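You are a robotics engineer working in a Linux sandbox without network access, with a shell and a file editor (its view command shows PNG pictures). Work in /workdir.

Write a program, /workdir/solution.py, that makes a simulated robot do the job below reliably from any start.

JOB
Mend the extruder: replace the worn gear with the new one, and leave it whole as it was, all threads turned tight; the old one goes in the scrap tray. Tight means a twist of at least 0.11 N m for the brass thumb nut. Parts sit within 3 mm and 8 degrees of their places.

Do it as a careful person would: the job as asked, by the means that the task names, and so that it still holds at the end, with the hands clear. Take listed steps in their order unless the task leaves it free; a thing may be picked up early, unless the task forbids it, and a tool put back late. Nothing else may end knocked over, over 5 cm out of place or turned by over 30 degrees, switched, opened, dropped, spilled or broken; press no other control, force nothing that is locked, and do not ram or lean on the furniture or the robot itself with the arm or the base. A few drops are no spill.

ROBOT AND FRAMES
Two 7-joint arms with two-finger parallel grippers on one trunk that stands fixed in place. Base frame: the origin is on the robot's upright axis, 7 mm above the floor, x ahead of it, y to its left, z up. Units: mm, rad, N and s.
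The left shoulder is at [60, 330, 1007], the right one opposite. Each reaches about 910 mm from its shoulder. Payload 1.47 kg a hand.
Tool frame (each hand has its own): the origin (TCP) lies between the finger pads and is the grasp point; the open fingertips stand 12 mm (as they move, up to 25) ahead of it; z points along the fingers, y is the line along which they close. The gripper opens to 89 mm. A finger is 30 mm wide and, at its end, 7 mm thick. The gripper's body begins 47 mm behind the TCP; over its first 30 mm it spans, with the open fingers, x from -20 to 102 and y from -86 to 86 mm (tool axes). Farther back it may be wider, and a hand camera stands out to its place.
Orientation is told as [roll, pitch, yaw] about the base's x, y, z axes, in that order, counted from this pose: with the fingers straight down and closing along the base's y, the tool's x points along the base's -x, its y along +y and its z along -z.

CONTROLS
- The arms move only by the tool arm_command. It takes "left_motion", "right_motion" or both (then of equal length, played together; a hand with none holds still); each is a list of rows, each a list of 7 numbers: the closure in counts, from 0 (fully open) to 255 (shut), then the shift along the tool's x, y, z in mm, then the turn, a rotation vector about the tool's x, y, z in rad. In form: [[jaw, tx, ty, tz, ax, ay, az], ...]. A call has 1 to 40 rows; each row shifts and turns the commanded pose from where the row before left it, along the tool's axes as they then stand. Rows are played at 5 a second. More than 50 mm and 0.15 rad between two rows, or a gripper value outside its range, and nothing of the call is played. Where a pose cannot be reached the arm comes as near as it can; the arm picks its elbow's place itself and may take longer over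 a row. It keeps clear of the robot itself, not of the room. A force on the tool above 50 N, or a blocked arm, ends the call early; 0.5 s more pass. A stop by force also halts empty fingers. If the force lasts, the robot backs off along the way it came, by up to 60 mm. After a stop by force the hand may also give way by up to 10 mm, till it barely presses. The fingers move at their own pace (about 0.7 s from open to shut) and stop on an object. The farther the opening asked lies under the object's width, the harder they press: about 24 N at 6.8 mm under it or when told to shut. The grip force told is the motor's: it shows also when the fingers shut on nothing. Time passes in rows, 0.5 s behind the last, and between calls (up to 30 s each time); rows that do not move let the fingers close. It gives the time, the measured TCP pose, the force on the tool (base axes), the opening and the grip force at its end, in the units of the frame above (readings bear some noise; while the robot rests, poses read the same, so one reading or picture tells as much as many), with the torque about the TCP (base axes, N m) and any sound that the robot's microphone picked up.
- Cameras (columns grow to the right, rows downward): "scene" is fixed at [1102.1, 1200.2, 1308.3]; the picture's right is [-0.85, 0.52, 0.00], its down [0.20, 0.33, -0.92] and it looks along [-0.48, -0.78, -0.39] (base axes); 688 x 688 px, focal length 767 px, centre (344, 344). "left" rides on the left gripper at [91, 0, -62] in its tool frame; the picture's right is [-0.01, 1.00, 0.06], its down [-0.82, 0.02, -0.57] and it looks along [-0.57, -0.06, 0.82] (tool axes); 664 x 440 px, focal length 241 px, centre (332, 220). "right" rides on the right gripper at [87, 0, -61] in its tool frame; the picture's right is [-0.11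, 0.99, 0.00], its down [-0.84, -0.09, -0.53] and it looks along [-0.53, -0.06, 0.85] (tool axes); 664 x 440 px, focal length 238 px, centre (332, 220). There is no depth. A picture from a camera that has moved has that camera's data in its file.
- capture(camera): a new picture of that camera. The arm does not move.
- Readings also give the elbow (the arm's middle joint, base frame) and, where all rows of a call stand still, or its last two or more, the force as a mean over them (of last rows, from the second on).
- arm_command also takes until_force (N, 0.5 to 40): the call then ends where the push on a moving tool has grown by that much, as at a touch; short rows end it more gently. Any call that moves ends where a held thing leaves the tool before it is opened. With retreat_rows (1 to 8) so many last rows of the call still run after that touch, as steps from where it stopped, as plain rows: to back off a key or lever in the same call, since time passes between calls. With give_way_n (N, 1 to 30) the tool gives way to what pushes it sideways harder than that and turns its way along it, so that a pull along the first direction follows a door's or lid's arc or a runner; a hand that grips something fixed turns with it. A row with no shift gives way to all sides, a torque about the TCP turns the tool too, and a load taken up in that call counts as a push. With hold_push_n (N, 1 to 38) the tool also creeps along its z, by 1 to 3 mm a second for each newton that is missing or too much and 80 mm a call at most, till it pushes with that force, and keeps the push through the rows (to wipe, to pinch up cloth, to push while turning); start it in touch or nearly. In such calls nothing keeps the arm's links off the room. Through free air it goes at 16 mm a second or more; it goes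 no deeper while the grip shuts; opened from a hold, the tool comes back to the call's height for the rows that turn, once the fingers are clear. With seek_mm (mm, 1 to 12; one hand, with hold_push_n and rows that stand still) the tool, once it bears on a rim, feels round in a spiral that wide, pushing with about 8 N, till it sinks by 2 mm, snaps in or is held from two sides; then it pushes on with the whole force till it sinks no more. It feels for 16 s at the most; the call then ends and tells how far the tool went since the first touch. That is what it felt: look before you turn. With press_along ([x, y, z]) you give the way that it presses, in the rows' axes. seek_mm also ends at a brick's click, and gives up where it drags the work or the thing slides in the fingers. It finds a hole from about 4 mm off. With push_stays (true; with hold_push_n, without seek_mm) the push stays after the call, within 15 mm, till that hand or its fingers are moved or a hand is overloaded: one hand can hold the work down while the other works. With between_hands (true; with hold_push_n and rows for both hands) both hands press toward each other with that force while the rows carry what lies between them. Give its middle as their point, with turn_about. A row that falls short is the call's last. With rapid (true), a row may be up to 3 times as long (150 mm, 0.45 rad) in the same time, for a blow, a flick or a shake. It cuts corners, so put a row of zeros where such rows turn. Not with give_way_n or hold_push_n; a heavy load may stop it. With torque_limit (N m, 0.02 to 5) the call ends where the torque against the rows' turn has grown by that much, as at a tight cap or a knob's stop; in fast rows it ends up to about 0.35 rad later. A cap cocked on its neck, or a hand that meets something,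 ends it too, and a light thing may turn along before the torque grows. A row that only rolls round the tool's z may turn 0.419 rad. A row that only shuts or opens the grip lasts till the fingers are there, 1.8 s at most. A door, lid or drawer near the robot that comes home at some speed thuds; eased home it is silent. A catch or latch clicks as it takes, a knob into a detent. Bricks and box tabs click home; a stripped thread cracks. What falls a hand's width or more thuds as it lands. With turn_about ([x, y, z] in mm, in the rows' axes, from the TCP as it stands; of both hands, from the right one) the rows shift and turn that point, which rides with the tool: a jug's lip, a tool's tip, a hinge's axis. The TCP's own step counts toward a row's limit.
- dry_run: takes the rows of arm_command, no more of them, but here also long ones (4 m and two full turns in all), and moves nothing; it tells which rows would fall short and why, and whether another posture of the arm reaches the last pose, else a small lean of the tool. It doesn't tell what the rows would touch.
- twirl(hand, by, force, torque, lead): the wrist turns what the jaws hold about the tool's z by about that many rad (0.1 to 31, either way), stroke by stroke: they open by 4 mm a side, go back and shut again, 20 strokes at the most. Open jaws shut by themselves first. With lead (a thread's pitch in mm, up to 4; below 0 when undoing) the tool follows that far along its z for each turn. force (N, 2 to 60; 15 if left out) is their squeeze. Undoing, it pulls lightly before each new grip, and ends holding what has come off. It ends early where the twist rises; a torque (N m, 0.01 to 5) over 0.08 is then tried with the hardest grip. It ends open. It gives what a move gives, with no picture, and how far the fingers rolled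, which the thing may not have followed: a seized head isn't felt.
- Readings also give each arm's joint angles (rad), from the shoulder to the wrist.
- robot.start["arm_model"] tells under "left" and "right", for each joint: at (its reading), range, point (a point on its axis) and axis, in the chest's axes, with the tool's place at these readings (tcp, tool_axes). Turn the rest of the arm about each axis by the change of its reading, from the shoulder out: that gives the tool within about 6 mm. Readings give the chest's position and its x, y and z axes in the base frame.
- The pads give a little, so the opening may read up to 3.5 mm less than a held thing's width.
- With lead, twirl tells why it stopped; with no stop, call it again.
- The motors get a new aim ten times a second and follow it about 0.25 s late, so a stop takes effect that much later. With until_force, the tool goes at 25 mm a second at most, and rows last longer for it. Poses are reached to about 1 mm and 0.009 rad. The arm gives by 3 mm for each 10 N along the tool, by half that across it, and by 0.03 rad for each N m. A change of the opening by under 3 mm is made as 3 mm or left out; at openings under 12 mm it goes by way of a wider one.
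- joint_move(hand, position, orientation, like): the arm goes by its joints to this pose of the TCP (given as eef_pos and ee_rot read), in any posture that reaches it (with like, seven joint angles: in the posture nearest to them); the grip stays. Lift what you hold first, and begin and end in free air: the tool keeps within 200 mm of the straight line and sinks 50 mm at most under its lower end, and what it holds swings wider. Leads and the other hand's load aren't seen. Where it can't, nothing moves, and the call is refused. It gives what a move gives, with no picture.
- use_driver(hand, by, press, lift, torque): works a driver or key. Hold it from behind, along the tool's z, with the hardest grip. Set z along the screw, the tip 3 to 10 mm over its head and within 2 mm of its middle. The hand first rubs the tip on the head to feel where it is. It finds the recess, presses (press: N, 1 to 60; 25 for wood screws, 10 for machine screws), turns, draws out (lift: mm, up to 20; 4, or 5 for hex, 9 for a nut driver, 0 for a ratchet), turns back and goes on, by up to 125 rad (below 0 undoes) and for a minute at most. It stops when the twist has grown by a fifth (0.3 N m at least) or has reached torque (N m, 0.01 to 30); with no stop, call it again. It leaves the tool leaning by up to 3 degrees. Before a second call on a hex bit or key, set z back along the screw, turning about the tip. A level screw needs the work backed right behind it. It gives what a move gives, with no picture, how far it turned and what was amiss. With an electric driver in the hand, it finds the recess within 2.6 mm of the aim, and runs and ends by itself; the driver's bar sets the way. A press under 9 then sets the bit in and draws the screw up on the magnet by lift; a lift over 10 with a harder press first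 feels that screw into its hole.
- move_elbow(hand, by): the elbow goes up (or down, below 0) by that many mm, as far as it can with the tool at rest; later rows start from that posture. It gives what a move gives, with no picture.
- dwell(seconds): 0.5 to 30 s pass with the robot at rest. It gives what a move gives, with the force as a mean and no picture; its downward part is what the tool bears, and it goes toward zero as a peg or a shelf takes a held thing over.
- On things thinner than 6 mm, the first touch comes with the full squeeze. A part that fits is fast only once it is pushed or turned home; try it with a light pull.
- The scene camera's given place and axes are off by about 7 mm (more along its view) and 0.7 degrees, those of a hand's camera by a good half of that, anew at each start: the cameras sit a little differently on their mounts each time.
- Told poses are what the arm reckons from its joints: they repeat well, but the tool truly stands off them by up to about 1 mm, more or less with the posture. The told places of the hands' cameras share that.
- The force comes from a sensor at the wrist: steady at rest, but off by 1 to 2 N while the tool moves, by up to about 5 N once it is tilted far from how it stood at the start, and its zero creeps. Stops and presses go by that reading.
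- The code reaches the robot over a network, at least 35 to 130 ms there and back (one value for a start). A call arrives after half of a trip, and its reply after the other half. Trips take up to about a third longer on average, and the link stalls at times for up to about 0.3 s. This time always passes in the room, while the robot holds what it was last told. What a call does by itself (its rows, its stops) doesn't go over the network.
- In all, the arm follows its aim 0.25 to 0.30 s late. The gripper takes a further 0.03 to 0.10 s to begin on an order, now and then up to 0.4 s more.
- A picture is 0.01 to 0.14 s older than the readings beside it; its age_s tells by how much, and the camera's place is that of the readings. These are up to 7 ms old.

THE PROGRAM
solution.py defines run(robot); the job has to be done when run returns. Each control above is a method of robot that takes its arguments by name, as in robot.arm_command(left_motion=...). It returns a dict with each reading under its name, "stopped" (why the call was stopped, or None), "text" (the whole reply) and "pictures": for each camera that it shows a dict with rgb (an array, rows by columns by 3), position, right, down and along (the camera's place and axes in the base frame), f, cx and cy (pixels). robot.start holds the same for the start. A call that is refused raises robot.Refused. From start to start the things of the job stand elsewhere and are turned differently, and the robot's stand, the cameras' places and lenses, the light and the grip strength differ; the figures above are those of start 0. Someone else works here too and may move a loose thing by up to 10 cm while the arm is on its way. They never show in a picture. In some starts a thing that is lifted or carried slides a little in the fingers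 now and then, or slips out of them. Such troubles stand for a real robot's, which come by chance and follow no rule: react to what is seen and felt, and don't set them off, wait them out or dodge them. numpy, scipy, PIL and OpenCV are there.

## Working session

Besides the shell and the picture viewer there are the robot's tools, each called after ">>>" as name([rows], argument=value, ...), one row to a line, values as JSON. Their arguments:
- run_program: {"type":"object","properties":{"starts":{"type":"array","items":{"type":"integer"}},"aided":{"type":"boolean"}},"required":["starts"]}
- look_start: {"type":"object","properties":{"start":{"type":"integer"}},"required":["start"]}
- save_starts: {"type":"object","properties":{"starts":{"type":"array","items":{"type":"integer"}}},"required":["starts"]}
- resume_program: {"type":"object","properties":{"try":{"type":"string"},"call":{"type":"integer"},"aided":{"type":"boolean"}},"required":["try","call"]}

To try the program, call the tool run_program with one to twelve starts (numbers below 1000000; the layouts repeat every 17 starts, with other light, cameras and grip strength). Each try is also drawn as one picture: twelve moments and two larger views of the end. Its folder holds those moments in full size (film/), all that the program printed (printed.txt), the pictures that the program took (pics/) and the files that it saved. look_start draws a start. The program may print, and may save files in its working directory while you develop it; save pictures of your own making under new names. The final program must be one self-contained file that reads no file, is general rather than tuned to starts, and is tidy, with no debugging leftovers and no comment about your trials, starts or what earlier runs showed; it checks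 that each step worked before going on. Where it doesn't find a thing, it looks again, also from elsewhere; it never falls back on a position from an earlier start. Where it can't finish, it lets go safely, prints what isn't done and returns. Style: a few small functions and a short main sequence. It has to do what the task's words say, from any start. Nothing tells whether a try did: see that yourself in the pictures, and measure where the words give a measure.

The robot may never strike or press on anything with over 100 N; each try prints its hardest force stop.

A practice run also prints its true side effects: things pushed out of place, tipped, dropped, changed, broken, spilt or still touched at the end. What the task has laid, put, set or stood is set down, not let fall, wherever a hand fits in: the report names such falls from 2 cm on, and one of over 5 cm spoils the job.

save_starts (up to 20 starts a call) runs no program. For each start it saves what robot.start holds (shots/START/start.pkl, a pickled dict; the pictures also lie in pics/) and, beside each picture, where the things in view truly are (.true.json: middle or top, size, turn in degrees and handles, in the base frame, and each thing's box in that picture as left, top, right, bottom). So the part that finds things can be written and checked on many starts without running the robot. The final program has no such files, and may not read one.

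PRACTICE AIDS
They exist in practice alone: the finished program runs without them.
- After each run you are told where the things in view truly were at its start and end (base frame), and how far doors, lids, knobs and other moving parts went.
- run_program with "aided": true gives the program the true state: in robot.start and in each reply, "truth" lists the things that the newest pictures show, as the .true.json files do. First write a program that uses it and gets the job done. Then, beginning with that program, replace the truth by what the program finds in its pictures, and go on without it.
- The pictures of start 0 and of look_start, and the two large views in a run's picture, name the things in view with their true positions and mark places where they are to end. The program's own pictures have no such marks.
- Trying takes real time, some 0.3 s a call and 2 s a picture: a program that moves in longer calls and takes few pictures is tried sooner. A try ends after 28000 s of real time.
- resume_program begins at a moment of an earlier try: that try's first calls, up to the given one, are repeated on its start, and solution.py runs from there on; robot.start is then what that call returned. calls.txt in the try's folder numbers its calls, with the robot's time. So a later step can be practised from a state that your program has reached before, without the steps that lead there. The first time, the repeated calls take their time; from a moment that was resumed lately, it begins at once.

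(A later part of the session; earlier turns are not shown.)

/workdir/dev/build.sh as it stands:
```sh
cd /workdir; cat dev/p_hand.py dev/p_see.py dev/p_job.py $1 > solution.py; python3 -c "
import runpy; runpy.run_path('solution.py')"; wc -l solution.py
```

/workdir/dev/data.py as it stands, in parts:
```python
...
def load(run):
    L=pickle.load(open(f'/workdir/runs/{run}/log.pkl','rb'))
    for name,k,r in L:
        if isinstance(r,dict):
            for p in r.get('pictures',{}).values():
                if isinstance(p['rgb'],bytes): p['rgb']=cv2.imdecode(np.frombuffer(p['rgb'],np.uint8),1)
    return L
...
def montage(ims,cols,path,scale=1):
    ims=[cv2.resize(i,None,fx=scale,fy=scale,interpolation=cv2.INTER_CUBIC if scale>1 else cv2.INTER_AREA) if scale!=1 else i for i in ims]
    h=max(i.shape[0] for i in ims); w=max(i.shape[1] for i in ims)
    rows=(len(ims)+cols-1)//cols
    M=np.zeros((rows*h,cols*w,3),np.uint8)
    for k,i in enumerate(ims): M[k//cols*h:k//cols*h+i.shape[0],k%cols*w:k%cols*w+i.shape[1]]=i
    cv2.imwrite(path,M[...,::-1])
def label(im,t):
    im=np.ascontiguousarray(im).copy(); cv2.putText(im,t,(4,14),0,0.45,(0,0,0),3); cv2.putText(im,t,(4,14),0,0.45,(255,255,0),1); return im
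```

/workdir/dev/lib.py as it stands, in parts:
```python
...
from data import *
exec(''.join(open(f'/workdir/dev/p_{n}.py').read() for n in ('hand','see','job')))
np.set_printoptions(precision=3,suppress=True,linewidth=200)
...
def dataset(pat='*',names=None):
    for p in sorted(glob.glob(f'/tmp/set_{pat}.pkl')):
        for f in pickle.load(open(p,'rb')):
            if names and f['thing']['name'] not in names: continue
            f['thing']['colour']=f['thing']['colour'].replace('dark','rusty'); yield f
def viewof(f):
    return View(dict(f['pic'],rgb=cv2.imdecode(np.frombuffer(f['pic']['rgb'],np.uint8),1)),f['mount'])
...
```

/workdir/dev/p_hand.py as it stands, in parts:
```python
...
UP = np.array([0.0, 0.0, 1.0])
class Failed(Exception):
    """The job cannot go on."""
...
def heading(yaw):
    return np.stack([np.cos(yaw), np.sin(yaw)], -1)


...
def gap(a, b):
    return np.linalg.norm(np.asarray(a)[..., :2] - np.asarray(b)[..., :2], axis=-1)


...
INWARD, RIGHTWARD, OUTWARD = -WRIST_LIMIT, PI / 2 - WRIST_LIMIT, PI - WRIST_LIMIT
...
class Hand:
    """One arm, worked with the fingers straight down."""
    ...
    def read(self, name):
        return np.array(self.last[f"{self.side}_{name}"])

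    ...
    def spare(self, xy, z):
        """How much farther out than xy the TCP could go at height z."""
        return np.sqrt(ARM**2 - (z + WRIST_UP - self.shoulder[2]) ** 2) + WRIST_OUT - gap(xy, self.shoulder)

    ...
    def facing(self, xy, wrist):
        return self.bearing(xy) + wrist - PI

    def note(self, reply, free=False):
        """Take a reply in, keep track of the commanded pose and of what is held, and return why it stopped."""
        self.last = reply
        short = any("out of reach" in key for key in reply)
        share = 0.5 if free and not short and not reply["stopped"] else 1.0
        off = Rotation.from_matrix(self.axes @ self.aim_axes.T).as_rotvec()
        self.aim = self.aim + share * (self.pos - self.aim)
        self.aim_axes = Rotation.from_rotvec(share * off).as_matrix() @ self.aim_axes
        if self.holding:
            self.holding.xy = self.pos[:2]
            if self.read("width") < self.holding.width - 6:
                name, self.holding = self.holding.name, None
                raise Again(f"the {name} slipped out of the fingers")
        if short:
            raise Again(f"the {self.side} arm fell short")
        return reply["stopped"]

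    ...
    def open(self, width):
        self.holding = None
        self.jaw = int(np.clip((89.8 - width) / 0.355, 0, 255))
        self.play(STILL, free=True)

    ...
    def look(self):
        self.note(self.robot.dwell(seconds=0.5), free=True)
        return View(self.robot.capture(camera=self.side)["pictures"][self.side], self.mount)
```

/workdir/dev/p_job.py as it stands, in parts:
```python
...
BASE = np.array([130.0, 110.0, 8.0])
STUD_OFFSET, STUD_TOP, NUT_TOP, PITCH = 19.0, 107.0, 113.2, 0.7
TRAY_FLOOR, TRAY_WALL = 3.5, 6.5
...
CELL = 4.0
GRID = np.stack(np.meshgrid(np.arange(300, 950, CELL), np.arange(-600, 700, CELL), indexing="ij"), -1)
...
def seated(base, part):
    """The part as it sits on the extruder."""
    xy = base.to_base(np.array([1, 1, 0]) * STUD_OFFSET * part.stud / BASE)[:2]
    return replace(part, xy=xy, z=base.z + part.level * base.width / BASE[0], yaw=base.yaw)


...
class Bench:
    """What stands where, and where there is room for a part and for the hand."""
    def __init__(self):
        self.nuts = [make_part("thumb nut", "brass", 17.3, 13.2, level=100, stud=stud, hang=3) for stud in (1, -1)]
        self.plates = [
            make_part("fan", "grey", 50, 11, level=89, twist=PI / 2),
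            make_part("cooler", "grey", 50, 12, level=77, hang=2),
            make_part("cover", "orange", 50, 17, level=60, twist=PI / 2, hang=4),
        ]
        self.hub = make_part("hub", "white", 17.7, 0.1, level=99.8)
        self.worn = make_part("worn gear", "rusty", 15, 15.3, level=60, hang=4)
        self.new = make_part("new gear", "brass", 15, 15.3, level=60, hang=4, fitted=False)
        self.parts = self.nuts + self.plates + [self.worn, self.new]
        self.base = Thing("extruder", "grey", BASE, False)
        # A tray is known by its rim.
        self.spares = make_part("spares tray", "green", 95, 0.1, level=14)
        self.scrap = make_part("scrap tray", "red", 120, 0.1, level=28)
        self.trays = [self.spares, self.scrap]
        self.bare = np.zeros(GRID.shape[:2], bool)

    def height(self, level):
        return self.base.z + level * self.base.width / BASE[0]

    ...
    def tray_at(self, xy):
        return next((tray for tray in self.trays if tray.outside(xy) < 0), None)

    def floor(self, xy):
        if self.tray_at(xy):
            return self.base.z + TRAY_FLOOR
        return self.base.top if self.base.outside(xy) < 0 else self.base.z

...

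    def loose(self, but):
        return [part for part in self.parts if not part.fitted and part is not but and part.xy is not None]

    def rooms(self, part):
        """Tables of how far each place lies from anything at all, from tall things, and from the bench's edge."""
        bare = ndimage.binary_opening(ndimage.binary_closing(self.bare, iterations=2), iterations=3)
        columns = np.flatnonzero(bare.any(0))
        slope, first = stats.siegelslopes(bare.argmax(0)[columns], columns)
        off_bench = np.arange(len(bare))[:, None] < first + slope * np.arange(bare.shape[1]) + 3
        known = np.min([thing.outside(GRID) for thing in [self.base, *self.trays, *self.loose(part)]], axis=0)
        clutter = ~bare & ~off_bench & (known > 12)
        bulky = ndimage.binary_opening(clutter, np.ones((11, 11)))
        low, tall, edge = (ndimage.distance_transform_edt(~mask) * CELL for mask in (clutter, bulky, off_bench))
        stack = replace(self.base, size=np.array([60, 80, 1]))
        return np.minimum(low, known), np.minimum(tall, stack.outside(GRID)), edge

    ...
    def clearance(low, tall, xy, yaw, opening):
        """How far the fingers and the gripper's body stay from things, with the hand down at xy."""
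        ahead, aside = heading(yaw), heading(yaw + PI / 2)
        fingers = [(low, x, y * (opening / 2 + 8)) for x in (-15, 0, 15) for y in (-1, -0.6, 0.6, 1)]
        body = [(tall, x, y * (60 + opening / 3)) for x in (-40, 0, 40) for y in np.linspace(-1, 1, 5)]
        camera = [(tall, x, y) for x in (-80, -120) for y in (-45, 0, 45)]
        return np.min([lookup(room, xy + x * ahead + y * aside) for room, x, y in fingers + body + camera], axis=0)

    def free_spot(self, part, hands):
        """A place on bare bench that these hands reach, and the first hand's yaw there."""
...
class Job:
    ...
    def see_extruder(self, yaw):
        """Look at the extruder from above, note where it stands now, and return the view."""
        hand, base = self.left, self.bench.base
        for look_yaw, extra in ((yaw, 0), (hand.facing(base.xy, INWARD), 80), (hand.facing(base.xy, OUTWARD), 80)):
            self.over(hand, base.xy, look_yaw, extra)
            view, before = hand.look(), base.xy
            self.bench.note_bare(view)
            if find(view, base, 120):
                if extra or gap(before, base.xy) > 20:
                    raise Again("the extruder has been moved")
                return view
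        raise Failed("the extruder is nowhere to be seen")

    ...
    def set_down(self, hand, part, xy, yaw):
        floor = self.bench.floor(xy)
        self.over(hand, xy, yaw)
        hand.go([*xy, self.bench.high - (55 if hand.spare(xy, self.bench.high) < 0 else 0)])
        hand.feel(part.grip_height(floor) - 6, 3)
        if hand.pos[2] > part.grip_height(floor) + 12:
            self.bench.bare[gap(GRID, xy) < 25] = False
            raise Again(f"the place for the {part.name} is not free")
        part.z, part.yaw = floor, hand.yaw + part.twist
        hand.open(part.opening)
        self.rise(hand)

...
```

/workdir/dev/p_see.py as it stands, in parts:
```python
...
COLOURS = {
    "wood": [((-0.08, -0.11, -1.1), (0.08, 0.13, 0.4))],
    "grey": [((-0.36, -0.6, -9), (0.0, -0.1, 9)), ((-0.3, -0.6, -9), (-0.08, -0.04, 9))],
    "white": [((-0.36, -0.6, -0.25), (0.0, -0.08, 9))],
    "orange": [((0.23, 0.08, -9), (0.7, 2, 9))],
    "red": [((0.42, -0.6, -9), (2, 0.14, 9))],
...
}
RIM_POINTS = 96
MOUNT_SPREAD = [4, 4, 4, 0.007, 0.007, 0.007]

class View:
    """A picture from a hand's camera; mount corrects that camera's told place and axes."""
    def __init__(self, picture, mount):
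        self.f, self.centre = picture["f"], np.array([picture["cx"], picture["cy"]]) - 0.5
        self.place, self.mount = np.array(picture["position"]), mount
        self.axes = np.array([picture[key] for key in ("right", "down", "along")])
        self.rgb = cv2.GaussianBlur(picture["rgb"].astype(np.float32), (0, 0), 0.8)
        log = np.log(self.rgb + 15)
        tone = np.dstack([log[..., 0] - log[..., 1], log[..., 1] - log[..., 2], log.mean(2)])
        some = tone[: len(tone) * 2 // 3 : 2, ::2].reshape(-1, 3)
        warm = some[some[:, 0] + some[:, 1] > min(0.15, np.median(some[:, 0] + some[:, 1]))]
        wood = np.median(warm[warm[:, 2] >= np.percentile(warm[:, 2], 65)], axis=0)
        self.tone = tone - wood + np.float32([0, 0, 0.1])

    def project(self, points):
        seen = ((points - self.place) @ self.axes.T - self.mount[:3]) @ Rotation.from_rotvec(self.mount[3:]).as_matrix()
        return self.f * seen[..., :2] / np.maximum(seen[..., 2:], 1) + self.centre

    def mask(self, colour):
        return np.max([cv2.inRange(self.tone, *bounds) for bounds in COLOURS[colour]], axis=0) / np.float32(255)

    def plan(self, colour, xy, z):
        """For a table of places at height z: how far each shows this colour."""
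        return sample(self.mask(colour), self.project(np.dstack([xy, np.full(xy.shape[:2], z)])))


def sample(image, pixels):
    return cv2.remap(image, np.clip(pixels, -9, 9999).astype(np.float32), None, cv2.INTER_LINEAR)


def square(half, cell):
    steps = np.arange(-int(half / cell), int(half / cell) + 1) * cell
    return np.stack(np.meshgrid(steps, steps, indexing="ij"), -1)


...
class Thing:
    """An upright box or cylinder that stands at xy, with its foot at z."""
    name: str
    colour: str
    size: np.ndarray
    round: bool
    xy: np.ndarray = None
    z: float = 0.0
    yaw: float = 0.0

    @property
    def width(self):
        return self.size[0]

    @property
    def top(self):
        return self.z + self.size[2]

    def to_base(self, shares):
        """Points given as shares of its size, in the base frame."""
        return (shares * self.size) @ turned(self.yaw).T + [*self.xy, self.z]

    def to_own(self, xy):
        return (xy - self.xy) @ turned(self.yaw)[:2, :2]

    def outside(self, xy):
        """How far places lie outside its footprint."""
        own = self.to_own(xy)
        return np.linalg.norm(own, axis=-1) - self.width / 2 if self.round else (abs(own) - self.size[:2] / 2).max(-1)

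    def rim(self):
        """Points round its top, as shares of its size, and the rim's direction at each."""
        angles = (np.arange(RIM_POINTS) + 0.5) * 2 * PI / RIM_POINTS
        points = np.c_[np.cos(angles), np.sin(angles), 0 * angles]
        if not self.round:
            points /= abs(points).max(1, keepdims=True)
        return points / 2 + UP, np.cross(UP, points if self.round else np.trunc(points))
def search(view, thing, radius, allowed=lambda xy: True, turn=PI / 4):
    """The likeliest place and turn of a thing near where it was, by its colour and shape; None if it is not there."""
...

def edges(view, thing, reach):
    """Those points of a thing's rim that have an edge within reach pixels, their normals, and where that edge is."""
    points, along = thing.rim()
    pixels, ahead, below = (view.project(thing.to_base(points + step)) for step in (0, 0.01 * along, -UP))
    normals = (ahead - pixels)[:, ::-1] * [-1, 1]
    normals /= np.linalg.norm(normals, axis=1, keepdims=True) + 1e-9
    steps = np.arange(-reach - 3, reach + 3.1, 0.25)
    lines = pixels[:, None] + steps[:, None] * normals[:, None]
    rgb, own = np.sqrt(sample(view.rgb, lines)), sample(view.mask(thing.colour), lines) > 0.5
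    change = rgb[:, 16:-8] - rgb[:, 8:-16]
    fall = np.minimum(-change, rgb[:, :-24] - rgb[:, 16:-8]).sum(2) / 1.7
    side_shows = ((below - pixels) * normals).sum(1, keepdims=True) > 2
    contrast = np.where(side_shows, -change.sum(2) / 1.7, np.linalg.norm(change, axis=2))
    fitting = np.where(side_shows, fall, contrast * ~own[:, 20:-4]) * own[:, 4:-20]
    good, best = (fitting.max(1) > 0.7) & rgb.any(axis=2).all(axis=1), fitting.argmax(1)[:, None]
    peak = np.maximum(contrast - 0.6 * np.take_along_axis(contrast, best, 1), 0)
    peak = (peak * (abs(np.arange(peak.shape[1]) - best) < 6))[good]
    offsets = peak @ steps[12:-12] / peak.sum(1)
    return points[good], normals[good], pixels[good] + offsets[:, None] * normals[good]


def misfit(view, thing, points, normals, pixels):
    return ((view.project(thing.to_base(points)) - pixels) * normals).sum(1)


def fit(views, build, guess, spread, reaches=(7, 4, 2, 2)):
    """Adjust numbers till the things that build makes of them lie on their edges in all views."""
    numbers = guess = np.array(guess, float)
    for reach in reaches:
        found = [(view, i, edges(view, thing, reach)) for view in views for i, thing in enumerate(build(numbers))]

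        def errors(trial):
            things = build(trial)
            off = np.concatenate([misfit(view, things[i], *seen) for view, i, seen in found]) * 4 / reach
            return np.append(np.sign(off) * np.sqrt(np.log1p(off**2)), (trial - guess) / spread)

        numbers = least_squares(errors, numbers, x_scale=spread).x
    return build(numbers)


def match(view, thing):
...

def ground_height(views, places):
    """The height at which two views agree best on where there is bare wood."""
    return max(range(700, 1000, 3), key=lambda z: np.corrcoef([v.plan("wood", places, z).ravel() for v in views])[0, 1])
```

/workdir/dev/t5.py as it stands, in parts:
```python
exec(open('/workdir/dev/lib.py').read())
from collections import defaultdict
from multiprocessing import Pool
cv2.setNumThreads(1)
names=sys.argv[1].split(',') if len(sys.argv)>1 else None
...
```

View /workdir/out/a.png

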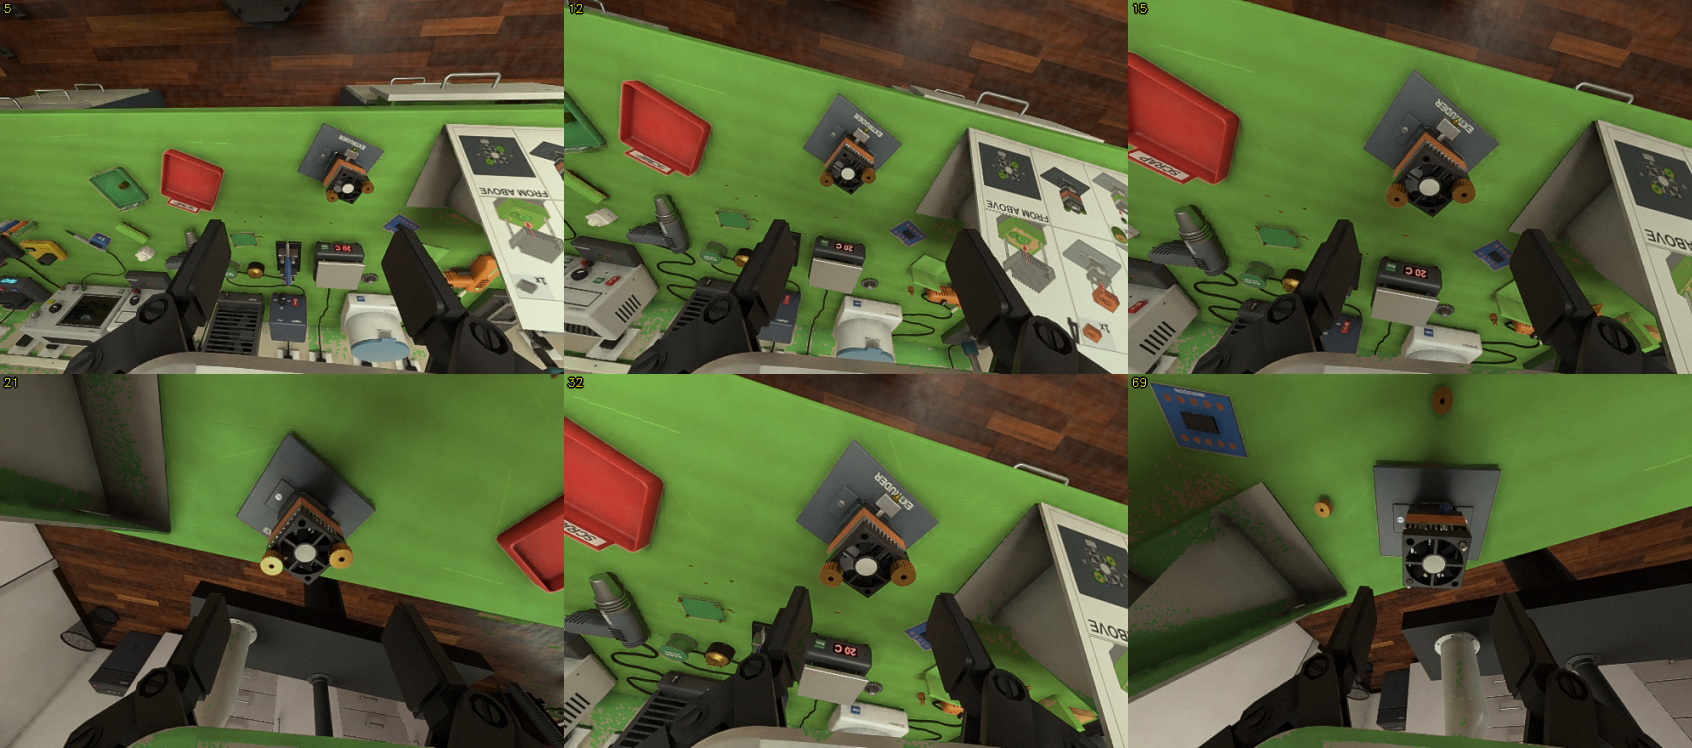

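```bash
cd /workdir; python3 - <<'E'
p='dev/p_see.py'; s=open(p).read()
s=s.replace('''RIM_POINTS = 96
''','''COLOURS["grey or orange"] = COLOURS["grey"] + COLOURS["orange"]
RIM_POINTS = 96
''')
old=s[s.index('def edges(view'):s.index('def ground_height')]
new='''def edges(view, thing, reach):
    """Those points of a thing's rim that have an edge within reach pixels, their normals, where that edge is,
    and their weights: an edge against the thing's own side counts for less than one against the background."""
    points, along = thing.rim()
    pixels, ahead, below = (view.project(thing.to_base(points + step)) for step in (0, 0.01 * along, -UP))
    normals = (ahead - pixels)[:, ::-1] * [-1, 1]
    normals /= np.linalg.norm(normals, axis=1, keepdims=True) + 1e-9
    steps = np.arange(-reach - 3, reach + 3.1, 0.25)
    lines = pixels[:, None] + steps[:, None] * normals[:, None]
    rgb, own = np.sqrt(sample(view.rgb, lines)), sample(view.mask(thing.colour), lines) > 0.5
    change = rgb[:, 16:-8] - rgb[:, 8:-16]
    fall = np.minimum(-change, rgb[:, :-24] - rgb[:, 16:-8]).sum(2) / 1.7
    side_shows = ((below - pixels) * normals).sum(1, keepdims=True) > 2
    contrast = np.where(side_shows, -change.sum(2) / 1.7, np.linalg.norm(change, axis=2))
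    fitting = np.where(side_shows, fall, contrast * ~own[:, 20:-4]) * own[:, 4:-20]
    good, best = (fitting.max(1) > 0.7) & rgb.any(axis=2).all(axis=1), fitting.argmax(1)[:, None]
    peak = np.maximum(contrast - 0.6 * np.take_along_axis(contrast, best, 1), 0)
    peak = (peak * (abs(np.arange(peak.shape[1]) - best) < 6))[good]
    offsets, weights = peak @ steps[12:-12] / peak.sum(1), np.where(side_shows[:, 0], 0.3, 1)
    return points[good], normals[good], pixels[good] + offsets[:, None] * normals[good], weights[good] / weights.mean()


def misfit(view, thing, points, normals, pixels, weights):
    return ((view.project(thing.to_base(points)) - pixels) * normals).sum(1), weights


def fit(views, build, guess, spread, reaches=(7, 4, 2, 2)):
    """Adjust numbers till the things that build makes of them lie on their edges in all views."""
    numbers = guess = np.array(guess, float)
    for reach in reaches:
        found = [(view, i, edges(view, thing, reach)) for view in views for i, thing in enumerate(build(numbers))]

        def errors(trial):
            things = build(trial)
            off, weights = np.hstack([misfit(view, things[i], *seen) for view, i, seen in found])
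            cost = weights * np.log1p((4 * off / reach) ** 2)
            return np.append(np.sign(off) * np.sqrt(cost), (trial - guess) / spread)

        numbers = least_squares(errors, numbers, x_scale=spread).x
    return build(numbers)


def match(view, thing):
    """The share of a thing's outline that lies on edges of its colour."""
    off, weights = misfit(view, thing, *edges(view, thing, 2))
    return weights[abs(off) < 1.3].sum() / RIM_POINTS


def find(view, thing, radius, allowed=lambda xy: True, stretch=1e-4):
    """Bring a thing's place up to date from a view; False if the view does not show it."""
    def build(numbers):
        return [replace(thing, xy=numbers[:2], yaw=numbers[2], size=numbers[3] * thing.size)]

    guesses, rough = [[*thing.xy, thing.yaw, 1]], search(view, thing, radius, allowed)
    if rough:
        slant = (rough.xy - view.place[:2]) / (view.place[2] - thing.top) * thing.size[2] / 4
        guesses += [[*rough.xy + step * slant, rough.yaw, 1] for step in (0, -1, 1)]
    fits = [fit([view], build, guess, [20, 20, 1e-4 if thing.round else 0.5, stretch])[0] for guess in guesses]
    best = max(fits, key=lambda one: match(view, one))
    if match(view, best) < 0.4:
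        return False
    thing.xy, thing.yaw, thing.size = best.xy, best.yaw, best.size
    return True


'''
s=s.replace(old,new)
s=s.replace('''    def mask(self, colour):
        return np.max([cv2.inRange(self.tone, *bounds) for bounds in COLOURS[colour]], axis=0) / np.float32(255)
''','''    def mask(self, colour):
        if colour not in self.masks:
            within = [cv2.inRange(self.tone, *bounds) for bounds in COLOURS[colour]]
            self.masks[colour] = np.max(within, axis=0) / np.float32(255)
        return self.masks[colour]
''')
s=s.replace('''        self.tone = tone - wood + np.float32([0, 0, 0.1])
''','''        self.tone, self.masks = tone - wood + np.float32([0, 0, 0.1]), {}
''')
open(p,'w').write(s)
p='dev/p_job.py'; s=open(p).read()
s=s.replace('Thing("extruder", "grey", BASE, False)','Thing("extruder", "grey or orange", BASE, False)'); open(p,'w').write(s)
p='dev/lib.py'; s=open(p).read()
s=s.replace(".replace('dark','rusty');",".replace('dark','rusty') if f['thing']['name']!='extruder' else 'grey or orange';"); open(p,'w').write(s)
E
time OMP_NUM_THREADS=1 python3 dev/t5.py
```

```text
('cooler', 'left', 0) 8 med 1.3 m 0.68 s 0.86 [(2.3, '15/13', 308, 0.68)]
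('cooler', 'left', 1) 7 med 1.2 m 0.63 s 0.96 [(2.1, '15/10', 272, 0.82)]
('cooler', 'left', 2) 7 med 0.7 m 0.81 s 0.96 [(2.4, '15/10', 266, 0.9)]
('cover', 'left', 0) 4 med 0.8 m 0.73 s 0.71 []
('cover', 'left', 1) 4 med 0.9 m 0.99 s 0.82 []
('cover', 'left', 2) 4 med 1.2 m 0.97 s 0.91 []
('extruder', 'left', 2) 122 med 1.0 m 0.53 s 0.6 [(2.1, '15/13', 391, 0.71), (2.1, '15/13', 403, 0.67), (2.1, '15/7', 317, 0.78), (2.2, '15/7', 331, 0.78), (2.4, '15/7', 28, 0.76), (11.9, '15/6', 239, 0.6)]
('extruder', 'left', 3) 4 med 0.5 m 0.82 s 0.86 []
('fan', 'left', 0) 8 med 0.7 m 0.6 s 0.88 [(2.4, '15/13', 333, 0.6)]
('fan', 'left', 1) 8 med 0.7 m 0.71 s 0.91 []
('fan', 'left', 2) 8 med 0.4 m 0.87 s 0.87 []
('new gear', 'left', 0) 29 med 0.9 m 0.97 s 0.8 []
('new gear', 'left', 1) 30 med 1.0 m 0.81 s 0.83 []
('new gear', 'left', 2) 33 med 0.8 m 0.83 s 0.92 []
('new gear', 'right', 0) 6 med 4.2 m 0.71 s 0.81 [(4.1, '15/5', 225, 0.8), (4.2, '15/5', 192, 0.81), (4.3, '15/5', 177, 0.84), (6.3, '15/1', 159, 0.71)]
('new gear', 'right', 1) 7 med 1.7 m 0.81 s 0.88 []
('new gear', 'right', 2) 11 med 2.4 m 0.9 s 0.95 [(4.2, '15/5', 143, 0.99), (4.2, '15/5', 149, 0.99), (4.7, '15/5', 146, 0.9)]
('thumb nut', 'left', 0) 10 med 0.7 m 0.89 s 0.86 []
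('thumb nut', 'left', 1) 42 med 0.8 m 0.65 s 0.86 [(2.2, '15/13', 51, 0.66)]
('thumb nut', 'left', 2) 11 med 0.7 m 0.79 s 0.9 []
('worn gear', 'left', 2) 2 med 0.8 m 0.84 s 0.94 []
('worn gear', 'right', 0) 12 med 8.0 m 0.61 s 0.66 [(7.9, '15/12', 251, 0.69), (8.0, '15/12', 149, 0.64), (8.1, '15/12', 195, 0.62), (8.4, '15/12', 165, 0.64), (8.6, '15/12', 236, 0.68), (9.0, '15/12', 210, 0.67), (9.1, '15/12', 180, 0.74)]
('worn gear', 'right', 1) 13 med 3.4 m 0.77 s 0.82 []
('worn gear', 'right', 2) 30 med 1.7 m 0.83 s 0.88 [(5.3, '15/12', 139, 0.83), (5.5, '15/12', 133, 0.85), (5.7, '15/12', 136, 0.94), (7.7, '15/2', 146, 0.91), (7.8, '15/2', 152, 0.95), (8.2, '15/2', 149, 0.86)]
('worn gear', 'right', 3) 3 med 2.0 m 0.84 s 0.92 []
real	0m20.177s
user	0m38.410s
sys	0m0.369s
```

```bash
cd /workdir; python3 - <<'E'
def sub(s,a,b):
    assert s.count(a)==1,(s.count(a),a); return s.replace(a,b)
def between(s,a,b,new):
    i=s.index(a); j=s.index(b,i); return s[:i]+new+s[j:]
p='dev/p_hand.py'; s=open(p).read()
s=sub(s,'''        self.note(self.robot.dwell(seconds=0.5), free=True)
        return View(self.robot.capture(camera=self.side)["pictures"][self.side], self.mount)
''','''        """A view from the hand at rest, blanked out from the row where a held part begins."""
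        self.note(self.robot.dwell(seconds=0.5), free=True)
        view = View(self.robot.capture(camera=self.side)["pictures"][self.side], self.mount)
        if self.holding:
            view.rgb[int(view.project(self.pos + self.axes @ [self.holding.width / 2 + 4, 0, 34])[1]) :] = 0
        return view
''')
s=sub(s,'if self.read("width") < self.holding.width - 6:','if self.read("width") < self.holding.width - 6 or self.read("grip_force") < 3:')
open(p,'w').write(s)

p='dev/p_job.py'; s=open(p).read()
s=sub(s,'self.bare = np.zeros(GRID.shape[:2], bool)','self.bare = np.zeros(GRID.shape[:2])')
s=between(s,'    def floor(self, xy):','    def loose(self','''    @property
    def stack(self):
        """The extruder's body and the plates that are on it."""
        top = max([self.height(BODY_TOP)] + [seated(self.base, plate).top for plate in self.plates if plate.fitted])
        return replace(self.base, size=np.array([60, 60, top - self.base.z]))

    def floor(self, xy):
        if self.tray_at(xy):
            return self.base.z + TRAY_FLOOR
        return next((thing.top for thing in (self.stack, self.base) if thing.outside(xy) < 0), self.base.z)

    def note_bare(self, view):
        """Count a view's votes on where the bench is bare; the rows with the fingers in them do not vote against."""
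        near = gap(GRID, view.place) < 1.8 * (view.place[2] - self.base.z)
        column, row = np.moveaxis(view.project(at_height(GRID, self.base.z)) / view.centre, -1, 0)
        clear = (abs(column - 1) < 1) & (abs(row - 0.6) < 0.6)
        self.bare += near * np.where(view.plan("wood", GRID, self.base.z) > 0.5, 3, -2 * clear)

''')
s=sub(s,'STUD_OFFSET, STUD_TOP, NUT_TOP, PITCH = 19.0, 107.0, 113.2, 0.7','BODY_TOP, STUD_TOP, NUT_TOP = 60.0, 107.0, 113.2\nSTUD_OFFSET, PITCH = 19.0, 0.7')
s=sub(s,'ndimage.binary_closing(self.bare, iterations=2)','ndimage.binary_closing(self.bare > 0, iterations=2)')
s=sub(s,'''        stack = replace(self.base, size=np.array([60, 80, 1]))
        return np.minimum(low, known), np.minimum(tall, stack.outside(GRID)), edge''','''        return np.minimum(low, known), np.minimum(tall, self.stack.outside(GRID)), edge''')
s=sub(s,'self.bench.bare[gap(GRID, xy) < 25] = False','self.bench.bare[gap(GRID, xy) < 25] = 0')
s=sub(s,'''            self.bench.note_bare(view)
            if find(view, base, 120):''','''            if find(view, base, 120):''')
open(p,'w').write(s)
p='dev/p_see.py'; s=open(p).read()
s=sub(s,'self.project(np.dstack([xy, np.full(xy.shape[:2], z)])))','self.project(at_height(xy, z)))')
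s=sub(s,'def square(half','def at_height(xy, z):\n    return np.dstack([xy, np.full(xy.shape[:2], z)])\n\n\ndef square(half')
open(p,'w').write(s)
E
cat > dev/mkmaps.py <<'E'
exec(open('/workdir/dev/lib.py').read())
out={}
for d in sorted(glob.glob(f'runs/{sys.argv[1]}_*')):
    F=pickle.load(open(d+'/finds.pkl','rb')); L=pickle.load(open(d+'/log.pkl','rb'))
    P=[r['pictures']['left'] for n,k,r in L if n=='capture' and k['camera']=='left'][:6]
    st=dict(L[0][2]); st.pop('pictures')
    out[d]=dict(things=F['things'],mount=F['finds'][2]['mount'],pics=P,start=st)
pickle.dump(out,open(f'/tmp/maps_{sys.argv[1]}.pkl','wb'))
E
python3 dev/mkmaps.py 015
cat > dev/maps.py <<'E'
exec(open('/workdir/dev/lib.py').read())
ims=[]
class R: start=None
for d,F in pickle.load(open(f'/tmp/maps_{sys.argv[1]}.pkl','rb')).items():
    b=Bench()
    for t,q in zip([b.base,*b.trays,*b.parts],F['things']):
        for k in('size','xy','z','yaw') if t not in b.parts else ['size']: setattr(t,k,q[k])
    for p in F['pics']: b.note_bare(viewof(dict(pic=p,mount=F['mount'])))
    R.start=F['start']; h=Hand(R,'left'); hr=Hand(R,'right')
    low,tall,edge=b.rooms(b.new)
    im=np.zeros(low.shape+(3,),np.uint8); im[b.bare>0]=(200,170,110); im[(low<=0)]=(90,90,90); im[tall<=0]=(200,0,0); im[edge<=0]=(0,0,90)
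    im[abs(h.spare(GRID,b.high))<2]=255; im[abs(hr.spare(GRID,b.high))<2]=(0,255,255)
    S=2.6; im=cv2.resize(im[::-1,::-1],None,fx=S,fy=S,interpolation=cv2.INTER_NEAREST)
    px=lambda xy:tuple((((GRID[-1,-1]-xy)/CELL+.5)*S)[::-1].round().astype(int).tolist())
    rs=[]
    for part,hands in [(p,[h]) for p in b.nuts+b.plates]+[(b.worn,[h,hr])]:
        try: xy,yaw=b.free_spot(part,hands)
        except Failed: rs.append('none'); continue
        low,tall,edge=b.rooms(part); rs.append(int(b.clearance(low,tall,xy[None],yaw,part.opening)[0]))
        part.xy,part.yaw,part.fitted=xy,yaw+part.twist,False
        cv2.polylines(im,[np.array([px(p[:2]) for p in part.to_base(part.rim()[0])])],True,(0,0,0) if len(hands)==1 else (200,0,200),2)
        cv2.line(im,px(xy),px(xy-120*heading(yaw)),(0,120,0),1)
    print(d,rs)
    ims.append(label(im[30:390,:620],d))
montage(ims,3,'out/a.png')
E
python3 dev/maps.py 015
```

```text
runs/015_start0 [26, 22, 25, 30, 'none', 29]
runs/015_start1 [23, 22, 25, 26, 24, 29]
runs/015_start10 [27, 22, 22, 30, 22, 23]
runs/015_start11 [26, 27, 22, 26, 23, 35]
runs/015_start12 [23, 22, 21, 28, 27, 26]
runs/015_start13 [23, 26, 23, 22, 24, 26]
runs/015_start2 [23, 31, 22, 25, 23, 29]
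runs/015_start3 [22, 22, 22, 22, 20, 24]
runs/015_start5 [24, 29, 24, 25, 26, 24]
runs/015_start6 [30, 28, 21, 23, 25, 22]
runs/015_start7 [27, 28, 25, 22, 23, 26]
runs/015_start9 [33, 23, 23, 24, 22, 23]
```

View /workdir/out/a.png

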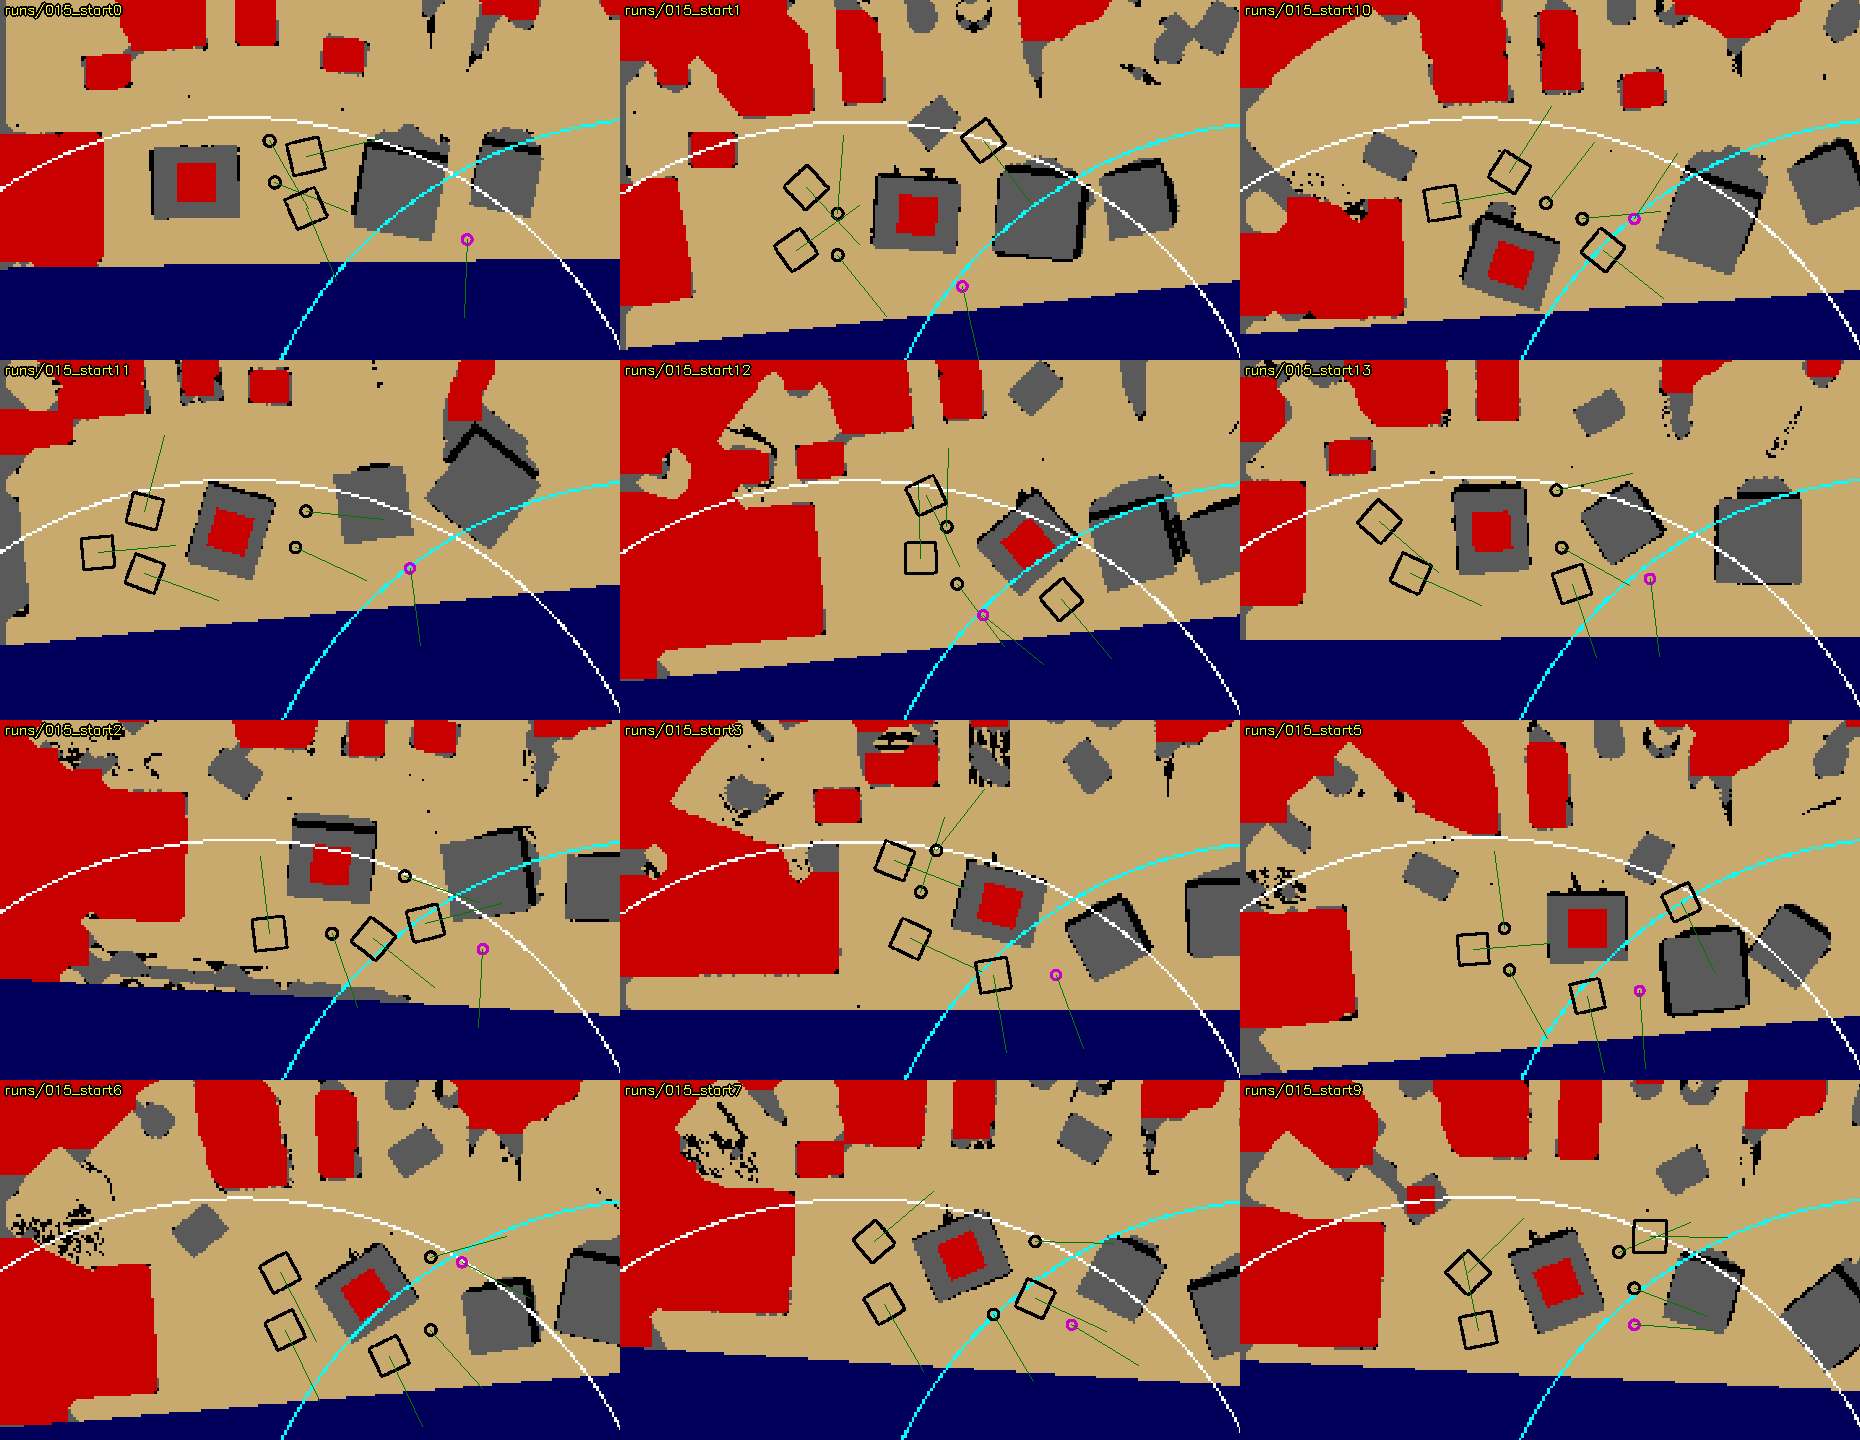

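```bash
cd /workdir; cat > dev/ed.py <<'E'
class Ed:
    def __init__(s,n): s.p=f'/workdir/dev/p_{n}.py'; s.s=open(s.p).read()
    def sub(s,a,b,n=1):
        assert s.s.count(a)==n,(s.s.count(a),a); s.s=s.s.replace(a,b)
    def between(s,a,b,new):
        assert s.s.count(a)==1,(s.s.count(a),a)
        i=s.s.index(a); j=s.s.index(b,i+1) if b else len(s.s); s.s=s.s[:i]+new+s.s[j:]
    def __enter__(s): return s
    def __exit__(s,t,*a):
        if not t: open(s.p,'w').write(s.s)
E
python3 - <<'E'
import sys; sys.path.insert(0,'dev')
from ed import Ed
with Ed('job') as e:
    e.between('    def free_spot(self','    def best_grip','''    def free_spot(self, part, hands):
        """A place on bare bench that these hands reach, and the first hand's yaw there."""
        low, tall, edge = self.rooms(part)
        free = (low > 0.6 * part.width + 3) & (edge > 0.5 * part.width + 18)
        free &= np.all([hand.spare(GRID, self.halfway) > 5 for hand in hands], axis=0)
        free[::2] = free[:, ::2] = False
        if not free.any():
            raise Failed(f"there is no room for the {part.name}")
        xy = GRID[free]
        yaws = [hand.facing(xy[:, None], np.linspace(INWARD + 0.2, OUTWARD - 0.2, 12)) for hand in hands]
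        rooms = [self.clearance(low, tall, xy[:, None], yaw, part.opening) for yaw in yaws]
        score = np.minimum(np.max(rooms, axis=2).min(0), 16) + np.minimum(low[free] - 0.7 * part.width, 18) / 2
        score += np.minimum(edge[free] - part.width / 2, 55) / 10 - gap(xy, self.base.xy) / 40
        best = np.argmax(score + sum(np.minimum(hand.spare(xy, self.high), 10) for hand in hands) / 5)
        return xy[best], yaws[0][best, rooms[0][best].argmax()]

''')
    e.sub('''    def tray_at(self''','''    @property
    def halfway(self):
        """The TCP's height at which a held part clears all else; the arms reach farther there."""
        return self.high - 55

    def tray_at(self''')
    e.sub('np.minimum(tall, self.stack.outside(GRID)), edge','np.minimum(tall - 10, self.stack.outside(GRID)), edge')
    e.sub("- 0.4 * abs(shift) - (wrist > OUTWARD)","- 0.4 * abs(shift) - 2 * (wrist > OUTWARD)")
E
python3 dev/maps.py 015
```

```text
runs/015_start0 [16, 17, 26, 22, 20, 16]
runs/015_start1 [16, 16, 17, 31, 21, 17]
runs/015_start10 [16, 17, 28, 16, 18, 17]
runs/015_start11 [16, 17, 16, 33, 38, 30]
runs/015_start12 [18, 17, 19, 21, 18, 15]
runs/015_start13 [16, 18, 16, 25, 17, 30]
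runs/015_start2 [16, 20, 21, 17, 20, 22]
runs/015_start3 [17, 16, 16, 16, 16, 16]
runs/015_start5 [17, 20, 16, 19, 18, 20]
runs/015_start6 [17, 16, 16, 16, 19, 16]
runs/015_start7 [16, 16, 21, 16, 20, 18]
runs/015_start9 [16, 19, 16, 27, 16, 20]
```

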